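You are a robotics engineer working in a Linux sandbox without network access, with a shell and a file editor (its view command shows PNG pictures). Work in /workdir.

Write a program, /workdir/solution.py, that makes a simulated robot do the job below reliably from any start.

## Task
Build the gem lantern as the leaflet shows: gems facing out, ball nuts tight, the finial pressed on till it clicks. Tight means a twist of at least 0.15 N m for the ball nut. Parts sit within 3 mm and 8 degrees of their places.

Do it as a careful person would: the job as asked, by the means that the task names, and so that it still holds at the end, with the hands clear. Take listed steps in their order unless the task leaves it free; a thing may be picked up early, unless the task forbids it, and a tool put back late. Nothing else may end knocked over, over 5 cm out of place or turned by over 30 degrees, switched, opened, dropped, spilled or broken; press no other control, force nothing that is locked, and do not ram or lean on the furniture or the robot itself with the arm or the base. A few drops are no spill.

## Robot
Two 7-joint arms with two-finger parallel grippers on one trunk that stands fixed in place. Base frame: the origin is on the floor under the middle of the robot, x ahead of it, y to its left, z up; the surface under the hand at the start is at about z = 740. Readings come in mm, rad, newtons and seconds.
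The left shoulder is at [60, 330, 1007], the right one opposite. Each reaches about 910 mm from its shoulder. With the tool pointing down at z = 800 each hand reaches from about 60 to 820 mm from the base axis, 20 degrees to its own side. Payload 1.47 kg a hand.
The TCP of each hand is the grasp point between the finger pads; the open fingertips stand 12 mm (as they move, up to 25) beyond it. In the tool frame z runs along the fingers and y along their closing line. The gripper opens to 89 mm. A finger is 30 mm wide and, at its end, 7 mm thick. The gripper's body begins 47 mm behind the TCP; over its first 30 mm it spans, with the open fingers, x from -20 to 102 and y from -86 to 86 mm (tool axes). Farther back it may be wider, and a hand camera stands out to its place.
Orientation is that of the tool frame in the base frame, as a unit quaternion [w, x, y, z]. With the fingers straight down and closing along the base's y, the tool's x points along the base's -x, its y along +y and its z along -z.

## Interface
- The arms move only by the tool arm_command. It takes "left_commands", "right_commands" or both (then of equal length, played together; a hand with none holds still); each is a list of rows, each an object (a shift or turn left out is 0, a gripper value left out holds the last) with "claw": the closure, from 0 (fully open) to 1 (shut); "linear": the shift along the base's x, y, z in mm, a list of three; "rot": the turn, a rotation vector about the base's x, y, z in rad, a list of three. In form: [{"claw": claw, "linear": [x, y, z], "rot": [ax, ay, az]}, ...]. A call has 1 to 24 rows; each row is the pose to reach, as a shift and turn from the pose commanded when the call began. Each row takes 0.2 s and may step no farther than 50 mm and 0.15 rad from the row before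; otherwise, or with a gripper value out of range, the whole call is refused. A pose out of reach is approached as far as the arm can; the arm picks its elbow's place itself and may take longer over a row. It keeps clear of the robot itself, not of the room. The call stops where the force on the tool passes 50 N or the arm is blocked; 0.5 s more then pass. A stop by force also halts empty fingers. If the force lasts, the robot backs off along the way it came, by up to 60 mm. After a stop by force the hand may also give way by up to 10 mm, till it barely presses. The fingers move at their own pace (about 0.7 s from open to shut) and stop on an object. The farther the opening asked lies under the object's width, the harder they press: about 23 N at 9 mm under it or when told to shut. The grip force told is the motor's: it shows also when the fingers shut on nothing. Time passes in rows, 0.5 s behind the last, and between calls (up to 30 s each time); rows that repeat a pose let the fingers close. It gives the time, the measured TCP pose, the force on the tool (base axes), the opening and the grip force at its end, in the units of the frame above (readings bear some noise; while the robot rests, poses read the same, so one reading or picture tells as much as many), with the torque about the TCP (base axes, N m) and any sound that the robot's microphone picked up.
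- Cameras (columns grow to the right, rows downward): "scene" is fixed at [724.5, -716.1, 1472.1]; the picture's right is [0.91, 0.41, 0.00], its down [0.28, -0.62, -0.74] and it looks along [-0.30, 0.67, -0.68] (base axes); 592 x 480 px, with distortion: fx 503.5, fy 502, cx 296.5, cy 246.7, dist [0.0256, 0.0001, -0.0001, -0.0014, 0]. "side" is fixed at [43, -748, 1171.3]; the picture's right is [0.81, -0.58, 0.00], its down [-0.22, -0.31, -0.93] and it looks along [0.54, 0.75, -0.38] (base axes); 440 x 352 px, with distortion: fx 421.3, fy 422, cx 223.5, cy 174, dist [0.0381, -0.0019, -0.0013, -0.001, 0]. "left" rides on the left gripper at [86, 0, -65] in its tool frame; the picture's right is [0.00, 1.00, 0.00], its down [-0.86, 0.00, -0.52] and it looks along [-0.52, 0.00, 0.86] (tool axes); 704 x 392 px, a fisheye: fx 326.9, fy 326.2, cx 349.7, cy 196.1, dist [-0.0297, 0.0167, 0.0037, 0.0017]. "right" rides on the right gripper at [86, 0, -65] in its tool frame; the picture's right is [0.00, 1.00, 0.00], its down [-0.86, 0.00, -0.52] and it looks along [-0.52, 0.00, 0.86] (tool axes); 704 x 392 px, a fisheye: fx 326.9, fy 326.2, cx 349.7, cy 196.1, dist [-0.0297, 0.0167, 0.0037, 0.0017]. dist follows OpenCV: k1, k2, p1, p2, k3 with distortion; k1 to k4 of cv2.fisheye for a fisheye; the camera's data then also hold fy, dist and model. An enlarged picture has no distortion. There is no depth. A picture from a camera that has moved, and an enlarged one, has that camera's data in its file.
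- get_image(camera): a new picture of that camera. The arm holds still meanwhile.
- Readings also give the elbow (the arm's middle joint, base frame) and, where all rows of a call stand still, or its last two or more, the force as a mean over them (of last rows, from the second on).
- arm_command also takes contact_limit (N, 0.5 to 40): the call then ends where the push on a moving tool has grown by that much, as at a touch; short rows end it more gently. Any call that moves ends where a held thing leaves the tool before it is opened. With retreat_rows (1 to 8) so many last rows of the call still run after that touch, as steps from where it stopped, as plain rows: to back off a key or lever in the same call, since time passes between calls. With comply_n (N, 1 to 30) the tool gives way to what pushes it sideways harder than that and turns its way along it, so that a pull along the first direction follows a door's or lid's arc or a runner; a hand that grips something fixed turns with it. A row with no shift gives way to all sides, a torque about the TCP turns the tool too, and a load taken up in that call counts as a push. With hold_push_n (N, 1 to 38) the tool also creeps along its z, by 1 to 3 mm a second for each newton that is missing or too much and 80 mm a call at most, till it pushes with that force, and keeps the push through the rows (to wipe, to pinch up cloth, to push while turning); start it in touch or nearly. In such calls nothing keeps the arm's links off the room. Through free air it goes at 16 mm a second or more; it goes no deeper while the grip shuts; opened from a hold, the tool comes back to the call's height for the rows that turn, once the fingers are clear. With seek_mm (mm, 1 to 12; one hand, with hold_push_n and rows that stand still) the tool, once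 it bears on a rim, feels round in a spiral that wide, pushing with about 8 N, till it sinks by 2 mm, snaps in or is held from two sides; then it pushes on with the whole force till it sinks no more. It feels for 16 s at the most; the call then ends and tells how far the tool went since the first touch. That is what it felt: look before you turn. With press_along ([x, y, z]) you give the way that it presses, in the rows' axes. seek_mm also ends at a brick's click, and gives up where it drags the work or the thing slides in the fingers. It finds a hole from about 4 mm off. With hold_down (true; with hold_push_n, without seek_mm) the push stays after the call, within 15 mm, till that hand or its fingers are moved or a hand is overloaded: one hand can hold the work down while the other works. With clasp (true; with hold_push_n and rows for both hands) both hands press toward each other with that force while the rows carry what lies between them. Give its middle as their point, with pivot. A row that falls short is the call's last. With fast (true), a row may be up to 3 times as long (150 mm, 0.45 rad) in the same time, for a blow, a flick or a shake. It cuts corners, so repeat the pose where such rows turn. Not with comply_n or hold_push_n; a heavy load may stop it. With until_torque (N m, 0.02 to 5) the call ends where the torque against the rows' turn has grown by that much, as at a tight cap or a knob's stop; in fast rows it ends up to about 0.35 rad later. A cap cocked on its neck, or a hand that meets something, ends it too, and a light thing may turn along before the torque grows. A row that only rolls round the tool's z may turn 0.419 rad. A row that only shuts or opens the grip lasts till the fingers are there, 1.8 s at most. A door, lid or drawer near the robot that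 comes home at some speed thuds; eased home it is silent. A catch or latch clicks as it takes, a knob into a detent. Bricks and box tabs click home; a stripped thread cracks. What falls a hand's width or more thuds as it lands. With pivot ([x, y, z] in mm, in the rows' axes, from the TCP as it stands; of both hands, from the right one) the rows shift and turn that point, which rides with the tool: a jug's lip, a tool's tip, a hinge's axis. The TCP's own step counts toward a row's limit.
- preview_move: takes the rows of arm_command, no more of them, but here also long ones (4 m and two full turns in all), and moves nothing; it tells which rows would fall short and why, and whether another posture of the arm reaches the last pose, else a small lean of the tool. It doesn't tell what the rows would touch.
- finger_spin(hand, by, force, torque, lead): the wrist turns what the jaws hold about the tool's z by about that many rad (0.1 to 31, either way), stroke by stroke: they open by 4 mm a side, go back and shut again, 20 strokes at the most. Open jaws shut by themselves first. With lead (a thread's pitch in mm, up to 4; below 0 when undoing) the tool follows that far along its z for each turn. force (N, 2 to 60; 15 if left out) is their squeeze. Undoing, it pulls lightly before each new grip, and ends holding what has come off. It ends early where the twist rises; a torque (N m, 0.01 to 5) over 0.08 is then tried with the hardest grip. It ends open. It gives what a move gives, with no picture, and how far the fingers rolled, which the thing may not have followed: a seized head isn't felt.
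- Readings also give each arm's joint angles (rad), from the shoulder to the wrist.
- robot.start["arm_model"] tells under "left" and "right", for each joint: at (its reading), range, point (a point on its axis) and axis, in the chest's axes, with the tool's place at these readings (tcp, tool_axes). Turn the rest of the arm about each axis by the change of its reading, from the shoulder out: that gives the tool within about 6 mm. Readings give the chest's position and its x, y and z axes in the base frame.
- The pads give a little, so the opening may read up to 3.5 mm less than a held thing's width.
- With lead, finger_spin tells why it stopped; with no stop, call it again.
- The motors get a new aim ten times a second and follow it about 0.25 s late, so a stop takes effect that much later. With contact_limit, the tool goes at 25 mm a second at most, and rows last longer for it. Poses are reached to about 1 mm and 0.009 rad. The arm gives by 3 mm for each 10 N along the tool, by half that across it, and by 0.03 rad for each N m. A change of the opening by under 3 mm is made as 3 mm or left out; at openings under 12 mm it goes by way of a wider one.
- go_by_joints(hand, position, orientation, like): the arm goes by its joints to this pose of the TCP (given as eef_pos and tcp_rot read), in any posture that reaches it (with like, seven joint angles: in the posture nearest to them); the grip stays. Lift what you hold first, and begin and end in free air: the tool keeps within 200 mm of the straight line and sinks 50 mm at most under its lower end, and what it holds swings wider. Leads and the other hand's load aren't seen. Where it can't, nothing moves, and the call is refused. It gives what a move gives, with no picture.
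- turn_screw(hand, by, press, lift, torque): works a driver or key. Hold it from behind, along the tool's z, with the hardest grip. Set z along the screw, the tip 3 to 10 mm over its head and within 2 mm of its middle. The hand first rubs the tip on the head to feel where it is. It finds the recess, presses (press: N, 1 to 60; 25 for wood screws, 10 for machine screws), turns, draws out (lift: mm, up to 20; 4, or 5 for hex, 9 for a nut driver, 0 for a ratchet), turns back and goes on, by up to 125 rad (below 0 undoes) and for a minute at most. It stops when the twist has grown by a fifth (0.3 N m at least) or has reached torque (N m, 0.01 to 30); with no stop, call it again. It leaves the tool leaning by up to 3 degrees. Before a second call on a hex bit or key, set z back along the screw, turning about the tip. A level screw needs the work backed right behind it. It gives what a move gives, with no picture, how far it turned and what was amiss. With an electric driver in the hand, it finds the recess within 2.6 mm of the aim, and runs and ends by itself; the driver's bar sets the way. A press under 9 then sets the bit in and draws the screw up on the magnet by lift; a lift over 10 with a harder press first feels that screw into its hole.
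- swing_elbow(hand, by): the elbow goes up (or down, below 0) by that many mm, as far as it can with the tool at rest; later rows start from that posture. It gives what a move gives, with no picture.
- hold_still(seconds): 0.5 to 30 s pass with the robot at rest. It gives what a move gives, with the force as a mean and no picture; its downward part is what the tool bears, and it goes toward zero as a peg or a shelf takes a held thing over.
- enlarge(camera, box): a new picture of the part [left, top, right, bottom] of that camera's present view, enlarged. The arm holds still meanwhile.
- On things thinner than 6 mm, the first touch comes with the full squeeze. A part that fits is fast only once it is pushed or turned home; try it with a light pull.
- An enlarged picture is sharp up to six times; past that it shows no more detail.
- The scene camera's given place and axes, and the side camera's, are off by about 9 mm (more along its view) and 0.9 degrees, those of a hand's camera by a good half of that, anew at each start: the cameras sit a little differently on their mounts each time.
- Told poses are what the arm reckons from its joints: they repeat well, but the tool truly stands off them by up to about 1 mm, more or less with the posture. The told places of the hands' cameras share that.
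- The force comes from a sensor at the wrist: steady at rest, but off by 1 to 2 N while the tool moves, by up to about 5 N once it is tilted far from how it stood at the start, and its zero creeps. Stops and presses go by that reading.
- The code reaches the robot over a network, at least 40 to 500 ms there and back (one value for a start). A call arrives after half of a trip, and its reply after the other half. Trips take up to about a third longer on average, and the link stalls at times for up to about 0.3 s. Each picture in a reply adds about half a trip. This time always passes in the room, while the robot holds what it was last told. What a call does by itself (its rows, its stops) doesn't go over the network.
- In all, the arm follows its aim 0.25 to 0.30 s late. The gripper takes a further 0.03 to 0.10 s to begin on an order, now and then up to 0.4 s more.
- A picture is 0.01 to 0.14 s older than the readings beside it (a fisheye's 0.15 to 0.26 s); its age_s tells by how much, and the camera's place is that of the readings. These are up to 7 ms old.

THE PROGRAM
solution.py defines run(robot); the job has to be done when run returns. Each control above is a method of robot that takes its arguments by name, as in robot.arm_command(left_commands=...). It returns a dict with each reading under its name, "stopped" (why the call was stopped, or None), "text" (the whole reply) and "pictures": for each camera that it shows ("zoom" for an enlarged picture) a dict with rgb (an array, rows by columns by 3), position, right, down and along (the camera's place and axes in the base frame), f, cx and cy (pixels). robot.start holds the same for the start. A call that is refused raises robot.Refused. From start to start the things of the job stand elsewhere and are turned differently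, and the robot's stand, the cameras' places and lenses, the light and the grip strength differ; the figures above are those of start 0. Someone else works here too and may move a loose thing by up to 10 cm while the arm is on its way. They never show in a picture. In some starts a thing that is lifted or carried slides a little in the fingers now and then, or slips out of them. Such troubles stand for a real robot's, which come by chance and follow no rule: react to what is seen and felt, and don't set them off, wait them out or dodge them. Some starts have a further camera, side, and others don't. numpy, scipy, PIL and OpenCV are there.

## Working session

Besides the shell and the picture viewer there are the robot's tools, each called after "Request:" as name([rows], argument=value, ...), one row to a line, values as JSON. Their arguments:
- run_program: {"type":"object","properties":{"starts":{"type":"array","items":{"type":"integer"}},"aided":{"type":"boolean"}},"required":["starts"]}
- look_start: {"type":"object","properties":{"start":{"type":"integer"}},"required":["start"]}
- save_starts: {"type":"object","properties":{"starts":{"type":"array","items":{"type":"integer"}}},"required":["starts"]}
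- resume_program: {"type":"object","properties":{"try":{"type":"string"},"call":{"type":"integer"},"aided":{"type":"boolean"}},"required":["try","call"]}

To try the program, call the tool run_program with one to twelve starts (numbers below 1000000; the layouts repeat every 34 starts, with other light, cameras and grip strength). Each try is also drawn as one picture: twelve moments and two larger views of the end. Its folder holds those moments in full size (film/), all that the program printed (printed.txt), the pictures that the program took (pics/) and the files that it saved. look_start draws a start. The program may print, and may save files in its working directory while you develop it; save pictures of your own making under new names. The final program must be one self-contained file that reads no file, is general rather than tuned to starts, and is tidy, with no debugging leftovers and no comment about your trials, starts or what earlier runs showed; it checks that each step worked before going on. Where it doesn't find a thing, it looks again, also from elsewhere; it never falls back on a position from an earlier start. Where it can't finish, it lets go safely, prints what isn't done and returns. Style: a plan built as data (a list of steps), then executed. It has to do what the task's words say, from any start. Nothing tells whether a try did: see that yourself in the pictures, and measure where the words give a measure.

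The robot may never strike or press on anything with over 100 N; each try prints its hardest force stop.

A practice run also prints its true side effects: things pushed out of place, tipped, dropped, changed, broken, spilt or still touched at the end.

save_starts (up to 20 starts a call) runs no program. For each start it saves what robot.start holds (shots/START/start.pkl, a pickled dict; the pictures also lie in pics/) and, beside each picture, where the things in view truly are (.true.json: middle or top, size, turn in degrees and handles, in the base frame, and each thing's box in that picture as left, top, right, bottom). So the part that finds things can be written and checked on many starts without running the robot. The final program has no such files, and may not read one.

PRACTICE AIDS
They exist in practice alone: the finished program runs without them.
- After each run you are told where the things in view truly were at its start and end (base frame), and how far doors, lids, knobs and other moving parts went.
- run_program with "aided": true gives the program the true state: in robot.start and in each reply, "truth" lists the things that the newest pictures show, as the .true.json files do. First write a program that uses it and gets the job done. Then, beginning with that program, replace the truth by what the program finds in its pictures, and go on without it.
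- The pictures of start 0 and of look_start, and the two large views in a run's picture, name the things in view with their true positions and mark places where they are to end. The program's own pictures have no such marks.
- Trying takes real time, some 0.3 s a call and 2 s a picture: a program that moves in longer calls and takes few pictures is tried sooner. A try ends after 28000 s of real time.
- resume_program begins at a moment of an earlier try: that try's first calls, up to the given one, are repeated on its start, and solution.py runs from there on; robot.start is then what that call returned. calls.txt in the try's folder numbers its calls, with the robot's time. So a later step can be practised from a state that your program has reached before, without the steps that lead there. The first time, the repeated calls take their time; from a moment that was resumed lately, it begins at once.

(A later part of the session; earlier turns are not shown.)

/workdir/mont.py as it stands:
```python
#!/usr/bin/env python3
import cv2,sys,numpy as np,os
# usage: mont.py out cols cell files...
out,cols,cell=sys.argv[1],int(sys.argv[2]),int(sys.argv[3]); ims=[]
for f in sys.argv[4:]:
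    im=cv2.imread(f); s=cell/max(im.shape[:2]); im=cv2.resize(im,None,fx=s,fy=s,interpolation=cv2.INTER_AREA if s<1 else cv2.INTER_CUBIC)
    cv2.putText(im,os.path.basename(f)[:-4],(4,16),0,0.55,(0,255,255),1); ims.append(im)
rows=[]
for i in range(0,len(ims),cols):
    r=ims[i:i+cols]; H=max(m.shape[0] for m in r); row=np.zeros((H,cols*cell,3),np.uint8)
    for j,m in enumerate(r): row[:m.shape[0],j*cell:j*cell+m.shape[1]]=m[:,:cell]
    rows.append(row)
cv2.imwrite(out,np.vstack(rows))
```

View /workdir/runs/039_start426/film.png

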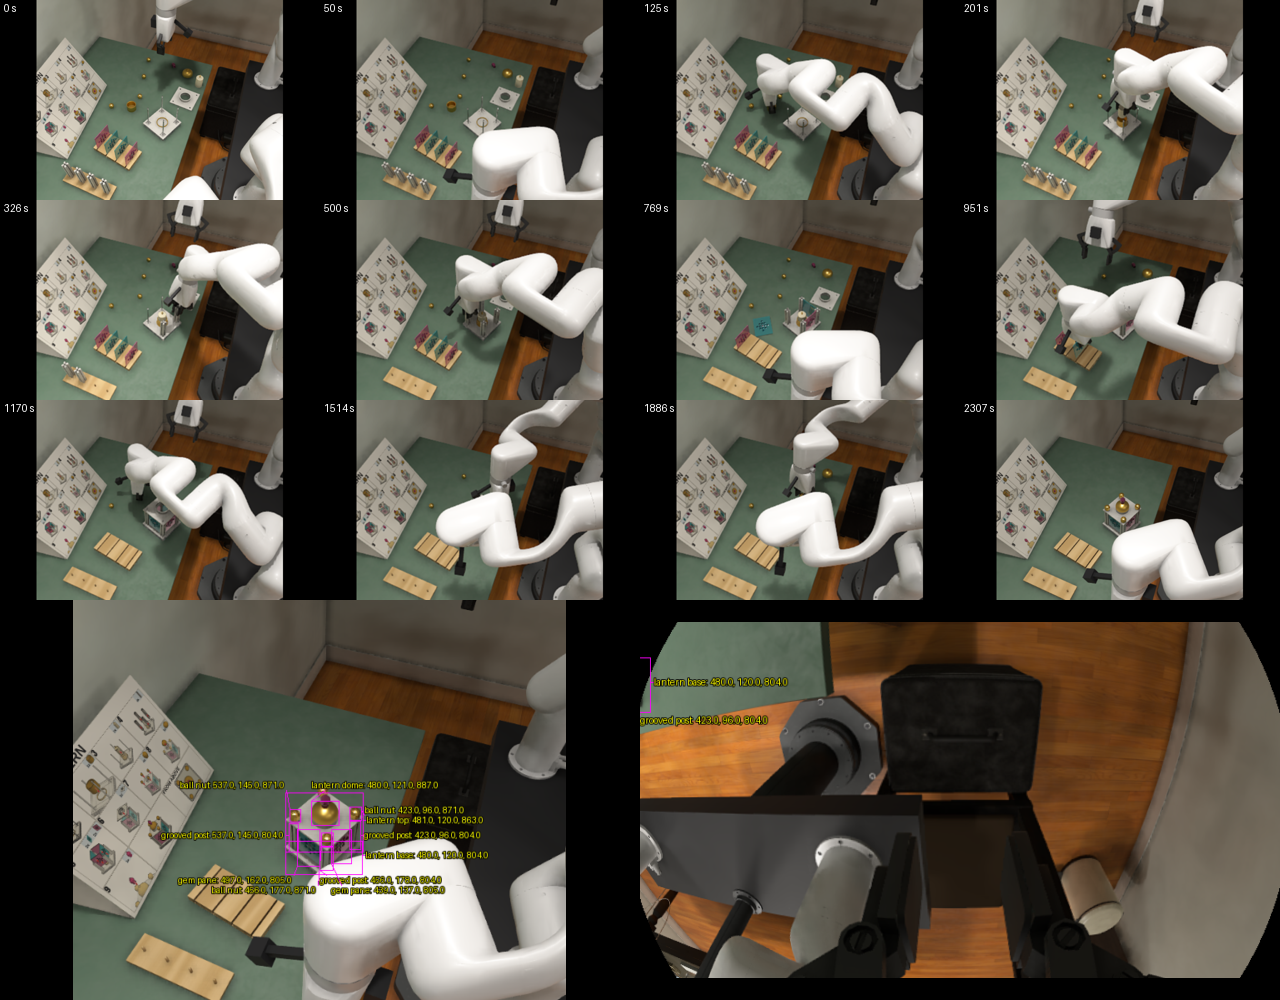

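```bash
cd /workdir; python3 mont.py tmp/m426.png 3 600 runs/039_start426/d059.jpg runs/039_start426/d061.jpg runs/039_start426/d062.jpg runs/039_start426/d063.jpg runs/039_start426/d068.jpg runs/039_start426/d047.jpg; sed -n 130,186p runs/039_start426/notes.txt | cut -c1-200; ls runs/039_start426/pics | tail -5
```

```text
 grip 5.7 [-0.5 -0.4  0. ] 27.2 2.86
 weight 0.4
TROUBLE 689.3 the pane slipped out of the fingers
pane rack [((0.76), 0.6, [606.0, 310.0], 0), ((0.79), (0.97), [606.0, 312.0], 0)]
pane [((0.44), 0.6, [587.0, 324.0], 5), ((0.94), (0.88), [670.0, 149.0], 90), ((0.97), (0.88), [670.0, 148.0], 90)]
plan pane 33.53 ('left', 76.6, 0) (array([ 572., -122.]), 90)
 side [0, 0, 0, 0, 0, 0, 0, 0, 0, 0, 0, 0, 0, 0]
rests pane [(91, (0.99)), (91, (0.96)), (88, (0.15)), (91, (0.38)), (90, (0.14)), (89, (0.95)), (89, (0.15)), (90, (0.39)), (89, (0.14)), (91, (0.99)), (91, (0.07)), (91, (0.38)), (91, (0.11)), (89, (
 gems False 0.56
examined [641.39 188.26 743.35] 89.21 d050
plan pane 33.63 ('left', 76.6, 0) (array([ 572., -122.]), 90)
 side [0, 0, 0, 0, 0, 0, 0, 0, 0, 0, 0, 0, 0, 0]
see pane left [614.67 227.77 741.08] [-0.33  0.04 -0.11] 89.25 0.96 d051
see pane left [615.03 227.82 741.38] [0.36 0.05 0.3 ] 89.15 0.94 d052
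 grip 76.7 [0.1 0.4 4.4] 25.3 0.0
 inland 159.52 []
 set pane [0.1  0.01 1.27]
plan pane 12.03 ('left', 76.6, 35) (array([583., 317.]), 0)
 side [0, 0, 0, 0, 0, 0, 0, 0, 0, 0, 0, 0, 0, 0, 0, 0, 0, 0]
rests pane [(90, (0.95)), (90, (0.95)), (89, (0.14)), (90, (0.4)), (92, (0.14)), (90, (0.95)), (89, (0.16)), (90, (0.4)), (90, (0.13)), (90, (0.99)), (92, (0.08)), (89, (0.69)), (91, (0.07)), (90, (0.
 gems False 0.62
examined [571.4  -73.23 743.1 ] 89.77 d053
plan pane 12.03 ('left', 76.6, 35) (array([583., 317.]), 0)
 side [0, 0, 0, 0, 0, 0, 0, 0, 0, 0, 0, 0]
see pane left [ 572.18 -120.1   740.96] [ 0.54  0.63 -0.45] 89.38 0.95 d054
see pane left [ 572.37 -119.85  741.16] [0.18 0.24 0.2 ] 89.4 0.89 d055
 grip 76.7 [0.1 0.7 4.3] 25.1 34.56
 inland 224.0 []
 align [-2.18 -1.19  2.11 -0.1   0.04 -0.29 -2.36 -0.33  1.99 -0.24 -0.57 -0.31  0.29 -0.12  0.86] [0.77 0.96 0.69 0.76] d056
 align [-0.11  0.14  0.93 -0.11  0.31  0.   -0.56 -0.12  0.41 -0.07 -0.01 -0.    0.2  -0.35  0.32] [0.82 0.98 0.82 0.78] d057
 close [ 0.09 -0.26  2.15  0.    0.    0.02  0.71  0.06 -0.65 -0.02  0.16 -0.01  0.21  0.5   0.29] [0.86 0.94 0.9  0.8 ] d058
  down pane [0. 0.] [ 0.13  0.26 -2.95] [ 0.7 -0.9 -1. ]
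plan pane 1.9 ('left', 6, 0) None
 side [0, 0, 0, 0, 0, 0, 0, 0, 0]
see pane left [581.32 316.49 746.19] [0.63 0.67 0.19] 3.62 0.91 d059
 gems True 0.41
see pane left [581.28 316.34 745.88] [-0.04 -0.15 -0.31] 3.59 0.88 d060
 grip 5.7 [ 0.4 -0.4 -0.1] 26.4 3.63
 weight 0.1
 align [ 0.63  0.22  0.14 -0.23 -0.03 -0.16  1.66 -0.25 -0.71 -0.07  0.07  0.    1.38 -0.48  0.5 ] [0.73 0.64 0.69 0.75] d061
 close [-0.62  0.13 -0.05  0.    0.   -0.03 -0.91  0.02  0.1  -0.07 -0.03  0.    0.69 -1.92  1.27] [0.92 0.98 0.66 0.68] d062
  down pane [0. 0.] [ 0.65 -0.16  0.53] [-0.6 -0.3  2.4]
see pane left [496.29 159.16 758.14] [-1.53 -0.74  0.14] 0.9 0.95 d063
STEP 12 575 fit_part 181
plan pane 1.99 ('left', 6, 0) None
 side [0, 0, 0, 0, 0, 0, 0, 0, 0]
see pane left [674.18 295.75 746.19] [-0.47 -0.36  0.19] 3.67 0.93 d064
 gems True 0.3
see pane left [674.58 295.98 745.47] [ 0.41  0.23 -0.72] 3.75 0.9 d065
 grip 5.7 [-0.2 -0.2 -0.2] 26.7 3.81
 weight 0.0
 align [-0.31  2.26  0.92  0.19  0.06 -0.03  2.67  0.1  -0.37  0.1   0.3   0.    0.61  3.62 -0.23] [0.81 0.85 0.61 0.88] d066
 close [-0.41  0.08  0.19  0.    0.   -0.03 -1.02  0.06 -0.35 -0.03 -0.09  0.    0.19  3.35 -0.5 ] [0.88 0.94 0.7  0.92] d067
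  down pane [0. 0.] [ 0.41 -0.89 -0.01] [-1.   0.3  2.7]
see pane left [519.91 102.99 757.9 ] [-1.21 -1.6  -0.1 ] 0.4 0.93 d068
STEP 13 612 fit_part 191
plan top 0.42 ('left', 56.2, 0) None
988_zoom.png
994_zoom.json
994_zoom.png
998_zoom.json
998_zoom.png
```

View /workdir/tmp/m426.png

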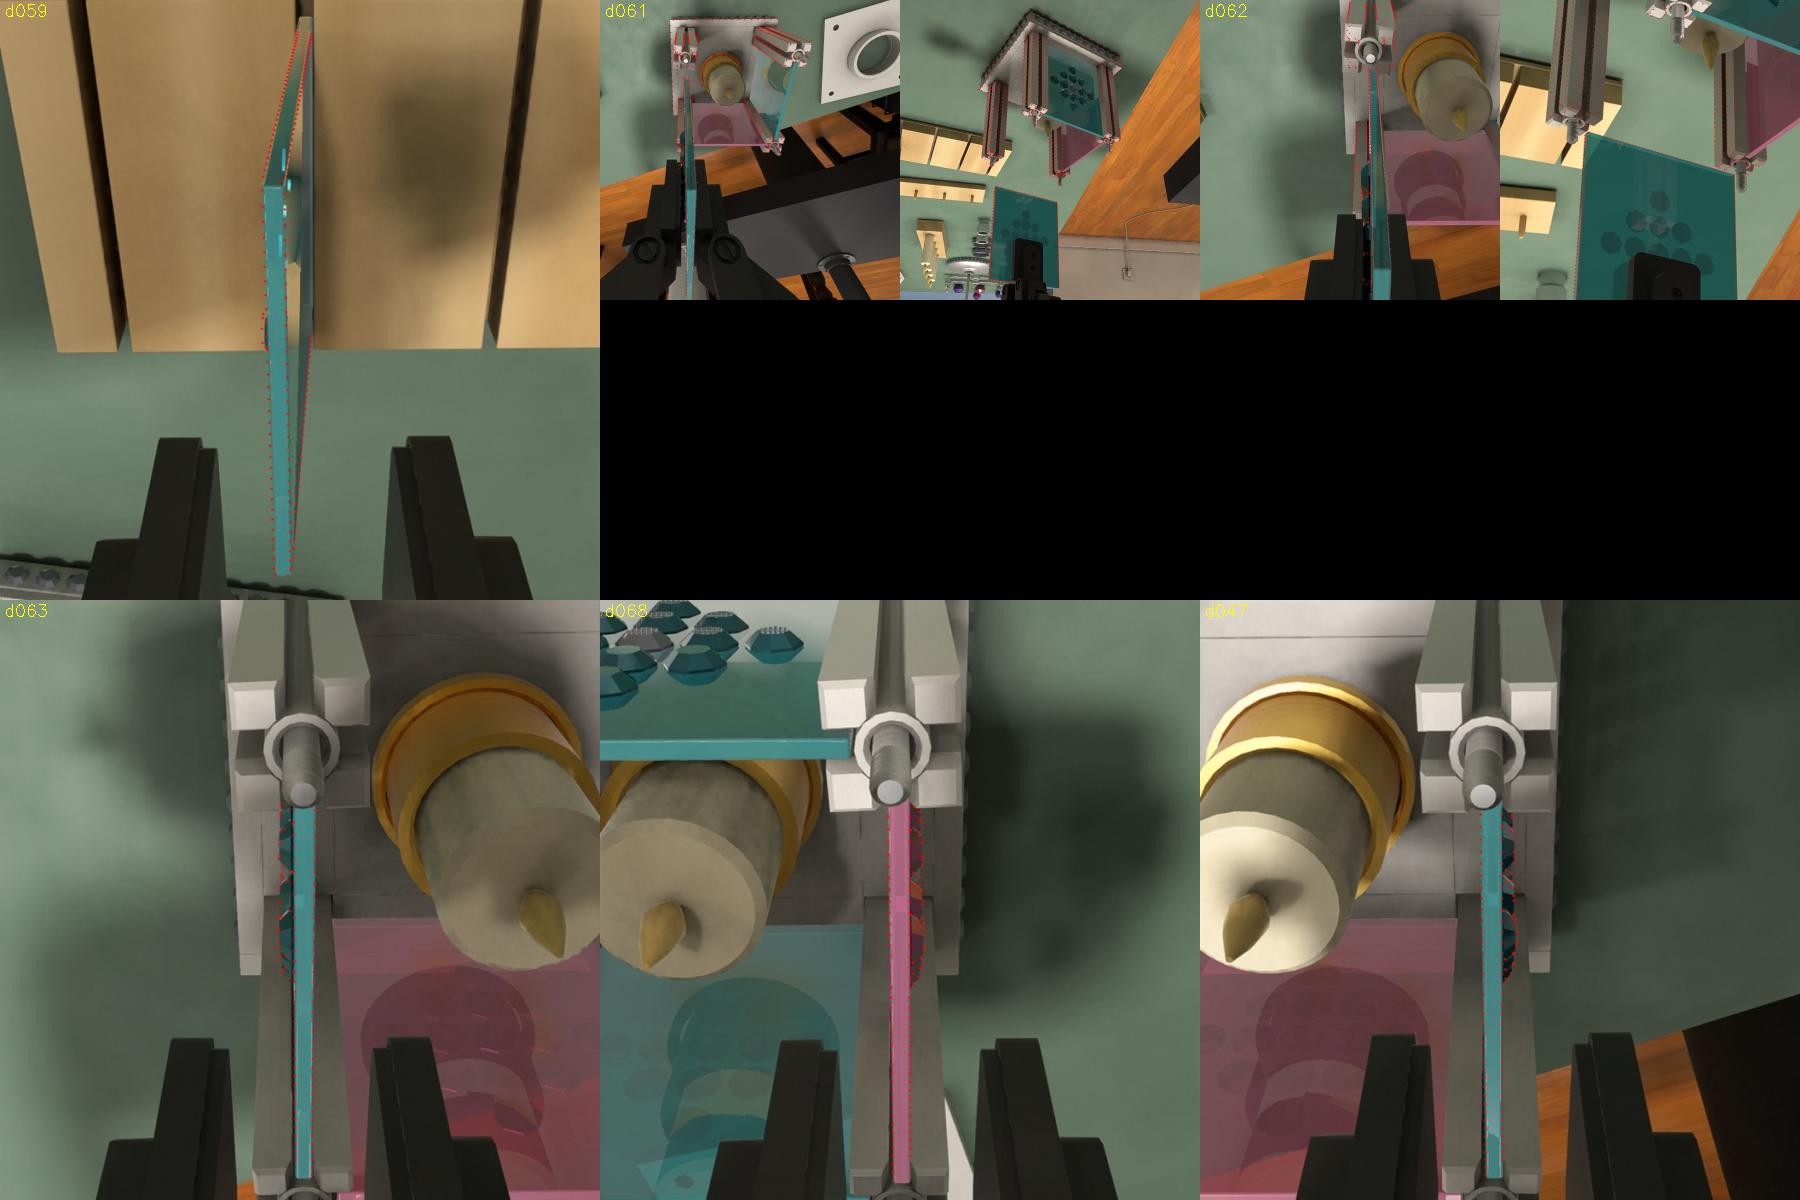

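```bash
cd /workdir; cat mkfinal.py; python3 mkfinal.py; wc final.py; sed -n 1,420p final.py
```

```text
"""src/a..g without note()/debug() statements -> final.py"""
import ast,re
text=''.join(open(f'/workdir/src/{n}.py').read() for n in 'a_geom b_parts c_hand d_scene e_grasp f_build g_plan'.split())
def dev(s):
    if isinstance(s,ast.Expr) and isinstance(s.value,ast.Call) and getattr(s.value.func,'id','') in ('note','debug'): return True
    return isinstance(s,ast.If) and not s.orelse and all(map(dev,s.body))
drop=set()
for s in ast.walk(ast.parse(text)):
    if dev(s): drop|=set(range(s.lineno,s.end_lineno+1))
text=''.join(l for i,l in enumerate(text.splitlines(True),1) if i not in drop)
text=re.sub(r'\n{4,}','\n\n\n',text)
assert not re.search(r'\b(note|debug)\(',text); ast.parse(text)
open('/workdir/final.py','w').write(text); print(len(text.splitlines()),'lines; longest',max(map(len,text.splitlines())))
1857 lines; longest 128
 1857 10849 90827 final.py
"""Builds the gem lantern with two arms, by fitting models of its parts to pictures."""
import contextlib
import functools
import itertools
from dataclasses import dataclass, field

import cv2
import numpy as np
from scipy import ndimage
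from scipy.spatial import ConvexHull, cKDTree
from scipy.spatial.transform import Rotation


# ---------------------------------------------------------------- frames (mm, degrees)

def shift(x=0.0, y=0.0, z=0.0):
    frame = np.eye(4)
    frame[:3, 3] = x, y, z
    return frame


def turn(x=0.0, y=0.0, z=0.0):
    frame = np.eye(4)
    frame[:3, :3] = cv2.Rodrigues(np.radians([float(x), float(y), float(z)]))[0]
    return frame


def nudge(v):
    return shift(*v[:3]) @ turn(*v[3:6])


def inverse(frame):
    return np.linalg.inv(frame)


def apply(frame, points):
    return np.asarray(points, float) @ frame[:3, :3].T + frame[:3, 3]


def wrap(angle, period=360.0):
    return (angle + period / 2) % period - period / 2


def heading(v):
    return float(np.degrees(np.arctan2(v[1], v[0])))


def unit(degrees):
    return np.array([np.cos(np.radians(degrees)), np.sin(np.radians(degrees)), 0.0])


def norm(v):
    return np.linalg.norm(v, axis=-1)


def gap(frame, other):
    """How far apart two frames are; a turn counts as at an arm of 200 mm."""
    return norm(frame[:3, 3] - other[:3, 3]) + 200 * norm(frame[:3, 0] - other[:3, 0])


def lean(frame):
    """The angle between a frame's z and the vertical."""
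    return float(np.degrees(np.arccos(np.clip(frame[2, 2], -1, 1))))


# ---------------------------------------------------------------- shapes

class Convex:
    """A convex solid: its planes, and its edges with the two faces that meet at each."""

    def __init__(self, points, creases=True):
        points = np.asarray(points, float)
        hull = ConvexHull(points)
        self.corners = points[hull.vertices]
        self.planes = np.unique(np.round(hull.equations, 5), axis=0)
        ends, faces = [], []
        for i, neighbours in enumerate(hull.neighbors):
            for k, j in enumerate(neighbours):
                if j > i and hull.equations[i, :3] @ hull.equations[j, :3] < 0.99999:
                    ends.append(points[np.delete(hull.simplices[i], k)])
                    faces.append(hull.equations[[i, j]])
        self.ends, self.faces = np.array(ends), np.array(faces)
        self.sharp = creases & (np.sum(self.faces[:, 0, :3] * self.faces[:, 1, :3], 1) < 0.5)

    def edges(self, eye):
        front = self.faces[..., :3] @ eye + self.faces[..., 3] > 0
        return self.ends[(front[:, 0] != front[:, 1]) | (front[:, 0] & self.sharp)]

    def hides(self, points, eye, grow):
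        height = points @ self.planes[:, :3].T + self.planes[:, 3] - grow
        slope = (eye - points) @ self.planes[:, :3].T
        at = -height / np.where(np.abs(slope) < 1e-9, 1e-9, slope)
        enter = np.where(slope < 0, at, 0).max(1)
        return np.maximum(enter, 0) < np.where(slope >= 0, at, 1).min(1)


class Shape:
    """Convex solids, with wires for further lines on them such as the rims of holes."""

    def __init__(self, solids, wires=()):
        self.solids = list(solids)
        self.wires = [np.stack([w, np.roll(w, 1, 0)], 1) for w in wires]
        self.corners = np.vstack([s.corners for s in self.solids])
        self.middle = (self.corners.min(0) + self.corners.max(0)) / 2
        self.radius = norm(self.corners - self.middle).max()

    def hides(self, points, eye, grow=-0.05):
        hidden = np.zeros(len(points), bool)
        rays = points - eye
        near = norm(np.cross(rays, self.middle - eye)) < (self.radius + 1) * norm(rays)
        if near.any():
            hidden[near] = np.any([solid.hides(points[near], eye, grow) for solid in self.solids], 0)
        return hidden

    def outline(self, eye, count=400):
        """Evenly spread points on the lines that show from the eye, and the lines' directions."""
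        ends = np.vstack([s.edges(eye) for s in self.solids] + self.wires)
        length = norm(ends[:, 1] - ends[:, 0])
        total = np.cumsum(length)
        at = (np.arange(count) + 0.5) * total[-1] / count
        k = np.searchsorted(total, at)
        along = (ends[k, 1] - ends[k, 0]) / length[k, None]
        points = ends[k, 1] - along * (total[k] - at)[:, None]
        shown = ~self.hides(points, eye)
        return points[shown], along[shown]

    def skin(self):
        """Points all over the solids' surfaces."""
        points = []
        for solid in self.solids:
            axes = [np.linspace(a, b, int((b - a) / 6) + 2) for a, b in zip(solid.corners.min(0), solid.corners.max(0))]
            grid = np.stack(np.meshgrid(*axes), -1).reshape(-1, 3)
            depth = (grid @ solid.planes[:, :3].T + solid.planes[:, 3]).max(1)
            points += [grid[(depth > -5) & (depth < 0.01)], solid.corners]
            points += [np.linspace(a, b, int(norm(b - a) / 5) + 2) for a, b in solid.ends if norm(b - a) > 8]
        return np.vstack(points)


def circle(radius, z, x=0.0, y=0.0, sides=24, phase=0.0):
    a = np.radians(phase + np.arange(sides) * 360 / sides)
    return np.column_stack([x + radius * np.cos(a), y + radius * np.sin(a), np.full(sides, z, float)])


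def square(half, z, x=0.0, y=0.0):
    return circle(half * 2 ** 0.5, z, x, y, 4, 45)


def block(xs, ys, zs, creases=True):
    return Convex(list(itertools.product(xs, ys, zs)), creases)


def lathe(profile, x=0.0, y=0.0, sides=24, phase=0.0, creases=True):
    return Convex(np.vstack([circle(r, z, x, y, sides, phase) for r, z in profile]), creases)


# ---------------------------------------------------------------- pictures

class View:
    """A picture without distortion, and the frame of its camera."""

    def __init__(self, picture, frame, table):
        self.rgb = np.ascontiguousarray(picture["rgb"])
        self.f, self.centre = picture["f"], np.array([picture["cx"], picture["cy"]]) - 0.5
        self.frame = frame
        self.size = np.array(self.rgb.shape[1::-1])
        self.table = table
        self.cover = []

    def chroma(self):
        """Red and blue over green at each pixel, as logarithms."""
        red, green, blue = cv2.split(np.log(cv2.GaussianBlur(self.rgb.astype(np.float32), (0, 0), 1) + 6))
        return np.dstack([red - green, blue - green])

    def pixels(self, points):
        """Where points, given in the camera's frame, lie in the picture."""
        return self.centre + self.f * points[..., :2] / np.maximum(points[..., 2:], 1e-3)

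    def project(self, points):
        return self.pixels(apply(inverse(self.frame), points))

    def inside(self, pixels, margin=0.0):
        return np.all((pixels >= margin) & (pixels <= self.size - 1 - margin), -1)

    def hues(self, points):
        """The colours at a grid of points, against the table's; not a number outside the picture."""
        at = self.project(points).astype(np.float32)
        return cv2.remap(self.chroma(), at[..., 0], at[..., 1], cv2.INTER_LINEAR, borderValue=[np.nan] * 2) - self.table

    def glares(self, points):
        column, row = np.clip(self.project(points), 0, self.size - 1).astype(int).T
        return self.rgb[row, column, :2].min(1) > 245

    def shows(self, points, cover=()):
        shown = self.inside(self.project(points), 5)
        for shape, frame in [*self.cover, *cover]:
            shown &= ~shape.hides(apply(inverse(frame), points), apply(inverse(frame), self.frame[:3, 3]))
        return shown

    @functools.lru_cache(maxsize=6)
    def tensor(self, blur, shade):
        """The products of the colours' slopes at each pixel; shade weighs the slope of brightness."""
        smooth = cv2.GaussianBlur(self.rgb.astype(np.float32), (0, 0), blur) + 6
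        level = cv2.GaussianBlur(smooth, (0, 0), 2 * blur + 2)
        slopes = []
        for dx, dy in ((1, 0), (0, 1)):
            slope = cv2.Sobel(smooth, cv2.CV_32F, dx, dy, scale=(blur + 1) * 2.5 / 8) / level
            slopes.append(slope - (1 - shade) * slope.mean(2, keepdims=True))
        gx, gy = slopes
        return np.dstack([(gx * gx).sum(2), (gx * gy).sum(2), (gy * gy).sum(2)])

    def contrast(self, pixels, normals, blur, shade):
        """The step of colour across the normals."""
        at = pixels.astype(np.float32)
        t = cv2.remap(self.tensor(blur, shade), at[..., 0], at[..., 1], cv2.INTER_LINEAR)
        nx, ny = normals[..., 0], normals[..., 1]
        across = t[..., 0] * nx * nx + 2 * t[..., 1] * nx * ny + t[..., 2] * ny * ny
        along = t[..., 0] + t[..., 2] - across
        return np.sqrt(np.maximum(across - 2 * along, 0))


@dataclass
class Sighting:
    """A shape in a view. Parameters give its frame (place) and, if it is fitted too, the camera's."""
    view: View
    shape: Shape
    place: callable
    cover: list = field(default_factory=list)
    camera: callable = None
    shade: float = 0.25
    count: int = 400

    def to_camera(self, x):
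        return inverse(self.camera(x) if self.camera else self.view.frame) @ self.place(x)

    def sample(self, x):
        """The outline's points that nothing covers, their pixels, normals and pixels per mm."""
        frame = self.to_camera(x)
        eye = inverse(frame)[:3, 3]
        points, along = self.shape.outline(eye, self.count)
        for shape, where in self.view.cover + self.cover:
            into = inverse(where) @ self.place(x)
            shown = ~shape.hides(apply(into, points), apply(into, eye), 0.8)
            points, along = points[shown], along[shown]
        seen = apply(frame, points)
        pixels = self.view.pixels(seen)
        tangent = self.view.pixels(apply(frame, points + 0.1 * along)) - pixels
        scale = self.view.f / np.maximum(seen[:, 2], 1)
        keep = self.view.inside(pixels, 5) & (norm(tangent) > 0.015 * scale)
        normals = np.column_stack([tangent[:, 1], -tangent[:, 0]])[keep] / norm(tangent[keep])[:, None]
        return points[keep], pixels[keep], normals, scale[keep]

    def strength(self, x):
        """The typical step of colour along the outline."""
        _, pixels, normals, _ = self.sample(x)
        line = pixels[:, None] + np.arange(-2, 3)[:, None] * normals[:, None]
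        return np.median(self.view.contrast(line, normals[:, None], 1.2, self.shade).max(1)) if len(line) else 0.0

    def slopes(self, x, points, which):
        """How the points' pixels move with some of the parameters."""
        here = self.view.pixels(apply(self.to_camera(x), points))
        return np.stack([(self.view.pixels(apply(self.to_camera(x + step), points)) - here) / 0.01
                         for step in 0.01 * np.eye(len(x))[which]], -1)


def search(sightings, x, *ranges):
    """The parameters that put most of the outlines on steps of colour, on a grid around x.

    Each range is (parameter, span, step); the first two have to be shifts.
    """
    which = [k for k, _, _ in ranges]
    axes = [np.arange(-round(span / step), round(span / step) + 1) * step for _, span, step in ranges]
    near, units = np.array(list(itertools.product(*axes[:2]))), np.eye(len(x))[which]
    best = (-1.0, x)
    for rest in itertools.product(*axes[2:]):
        centre = x + np.array(rest) @ units[2:]
        score, count = np.zeros(len(near)), 1
        for sighting in sightings:
            points, pixels, normals, scale = (a[::2] for a in sighting.sample(centre))
            if len(points):
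                shifted = pixels + np.einsum("pij,hj->hpi", sighting.slopes(centre, points, which[:2]), near)
                blur = float(np.clip(round(0.5 * ranges[0][2] * scale.mean()), 1, 6))
                step = sighting.view.contrast(shifted, normals, blur, sighting.shade)
                score += (step / (step + 0.12)).sum(1)
                count += len(points)
        score *= (1 - 0.02 * (norm(near) / ranges[0][1]) ** 2) / count
        if score.max() > best[0]:
            best = (score.max(), centre + near[score.argmax()] @ units[:2])
    return best[1]


def fit(sightings, x, spread, reaches=(1.6, 1.0, 0.6, 0.4, 0.4)):
    """Draws the outlines onto the nearest steps of colour; also tells the share that found one.

    spread tells how far each parameter may be off; 0 holds it fixed.
    """
    x, spread = np.array(x, float), np.array(spread, float)
    prior, share, free = x.copy(), 0.0, np.nonzero(spread)[0]
    for reach in reaches:
        normal = np.diag(spread[free] ** -2)
        pull = normal @ (prior - x)[free]
        met, count = 0, 0
        for sighting in sightings:
            points, pixels, normals, scale = sighting.sample(x)
            if not len(points):
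                continue
            width = max(reach * scale.mean(), 2.0)
            offsets = np.linspace(-1.5, 1.5, 2 * int(2 * width) + 3) * width
            line = pixels[:, None] + offsets[:, None] * normals[:, None]
            step = sighting.view.contrast(line, normals[:, None], 1.2, sighting.shade)
            left, mid, right = step[:, :-2], step[:, 1:-1], step[:, 2:]
            worth = (mid > left) * (mid >= right) * mid / (mid + 0.15) * np.exp(-0.5 * (offsets[1:-1] / width) ** 2)
            k = worth.argmax(1)
            a, b, c = (m[np.arange(len(k)), k] for m in (left, mid, right))
            miss = offsets[k + 1] + (offsets[1] - offsets[0]) * 0.5 * (c - a) / np.maximum(2 * b - a - c, 1e-6)
            found = (worth.max(1) > 0) & (b > 0.035)
            miss = np.where(found, miss, 0)
            weight = found * b / (b + 0.1) / (1 + (2 * miss / width) ** 2) / (0.5 * scale) ** 2
            rows = np.einsum("pi,pij->pj", normals, sighting.slopes(x, points, free))
            normal += rows.T @ (rows * weight[:, None])
            pull += rows.T @ (weight * miss)
            met += np.sum(found & (np.abs(miss) < np.maximum(0.45 * scale, 1.2)))
            count += len(points)
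        x[free] += np.linalg.solve(normal, pull)
        share = met / max(count, 30)
    return x, share


# ---------------------------------------------------------------- parts

TABLE = 740.0
RODS = [(44, 44), (-44, 44), (-44, -44), (44, -44)]
SLOTS = (-72, -24, 24, 72)
HUES = {"table": (0, 0), "white": (0.2, 0.07), "gold": (0.35, -0.58), "wood": (0.34, -0.17),
        "pink": (0.8, 0.48), "teal": (-0.35, 0.12)}


@dataclass(eq=False)
class Kind:
    """A sort of part. Its frame stands at the middle of its foot."""
    name: str
    shape: Shape
    hues: tuple
    period: float = 0.0             # the turn about its z that makes it look the same; 0 if round
    tilts: tuple = ((0, 0),)        # tilt and roll of each way it may rest on the table, the usual first
    shade: float = 0.25

    def rests(self):
        frames = [turn(y=tilt) @ turn(z=roll) @ shift(*-self.shape.middle) for tilt, roll in self.tilts]
        return [shift(z=-apply(f, self.shape.corners)[:, 2].min()) @ f if lean(f) else np.eye(4) for f in frames]

    @property
    def lies(self):
        """Its rests, each turned in steps about the vertical."""
        return np.array([turn(z=yaw) @ rest for rest in self.rests for yaw in range(0, 360, 45 if lean(rest) % 180 else 360)])


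@dataclass(eq=False)
class Thing:
    kind: Kind
    frame: np.ndarray
    on: "Thing" = None              # the rack or the base that carries it
    lost: bool = False              # then the frame is only where it was last
    vague: bool = False             # it may have fallen over, and has not been seen from close by since
    hue: str = None

    @property
    def known(self):
        return not self.lost and (self.on is None or self.on.known)

    @property
    def upright(self):
        return lean(self.frame) < 10

    @property
    def middle(self):
        return apply(self.frame, self.kind.shape.middle)

    @property
    def corners(self):
        return apply(self.frame, self.kind.shape.corners)


def post_shape():
    levels = ((0, 2, 9), (98.1, 2, 9), (100, 3.2, 8.2))
    bars = [Convex([(a * u, b * v, z) for z, *sides in levels for u in sides for v in sides])
            for a in (-1, 1) for b in (-1, 1)]
    return Shape([*bars, lathe([(5, 0), (5, 100)], sides=12)], [circle(3.2, 100, sides=12)])


def pane_shape():
    """The gems stand on the pane's +y face."""
    gem = apply(turn(x=-90), np.vstack([circle(5.1, 1.5, sides=8), circle(3, 4.5, sides=8)]))
    gems = [Convex(gem + [11.3 * i, 0, 47.5 + 12.3 * k], creases=False)
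            for i in range(-2, 3) for k in range(-2, 3) if abs(i) + abs(k) <= 2]
    return Shape([block([-38.3, 38.3], [-1.5, 1.5], [0, 95]), *gems])


BASE = Kind("base", Shape(
    [block([-61, 61], [-61, 61], [2.5, 18])]
    + [lathe([(2.3, 18), (2.3, 127.4), (1.5, 128.3)], x, y, 12, creases=False) for x, y in RODS],
    [square(9.5, 18, x, y) for x, y in RODS] + [circle(23.4, 23), circle(25.7, 23)]), ("white",), 90, shade=0.5)
TOP = Kind("top", Shape(
    [block([-57, 57], [-57, 57], [0, 5]), lathe([(28.1, 5), (28.1, 19)])],
    [circle(3.3, 5, x, y, 12) for x, y in RODS] + [circle(23.9, 19)]), ("white",), 90, shade=0.5)
HOLDER = Kind("holder", Shape([lathe([(22, 0), (22, 32)])], [circle(19.3, 32)]),
              ("gold",), 0, ((0, 0), (90, 0), (180, 0)))
CANDLE = Kind("candle", Shape(
    [lathe([(16, 0), (18, 2), (18, 56), (16, 58)]), lathe([(2, 58), (4.5, 65), (0.7, 77)], sides=12)]),
    ("white",), 0, ((0, 0), (90, 0)), 0.5)
POST = Kind("post", post_shape(), ("white",), 90, ((0, 0), (90, 0)), 0.8)
PANE = Kind("pane", pane_shape(), ("pink", "teal"), 360, ((90, 90), (90, 270)))
GEMS = Shape(PANE.shape.solids[1:])
NUT = Kind("nut", Shape(
    [lathe([(7.4, 0), (7.4, 4)]), lathe([(7.4, 4), (11.5, 7.5), (11.5, 18), (8.3, 22.5), (3, 25)], sides=12)],
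    [circle(2.7, 0, sides=12)]), ("gold",), 30, ((0, 0), (90, 15), (180, 0), (125, 15), (158, 15)))
DOME = Kind("dome", Shape(
    [lathe([(23.3, 0), (23.3, 6)]), lathe([(27, 6), (28, 14.5), (26, 22.5), (20, 29), (11, 33.5), (3, 35)]),
     lathe([(2.5, 35), (2.5, 42), (1.8, 43)], sides=12)]), ("gold",), 0, ((0, 0), (90, 0), (142, 0)))
```

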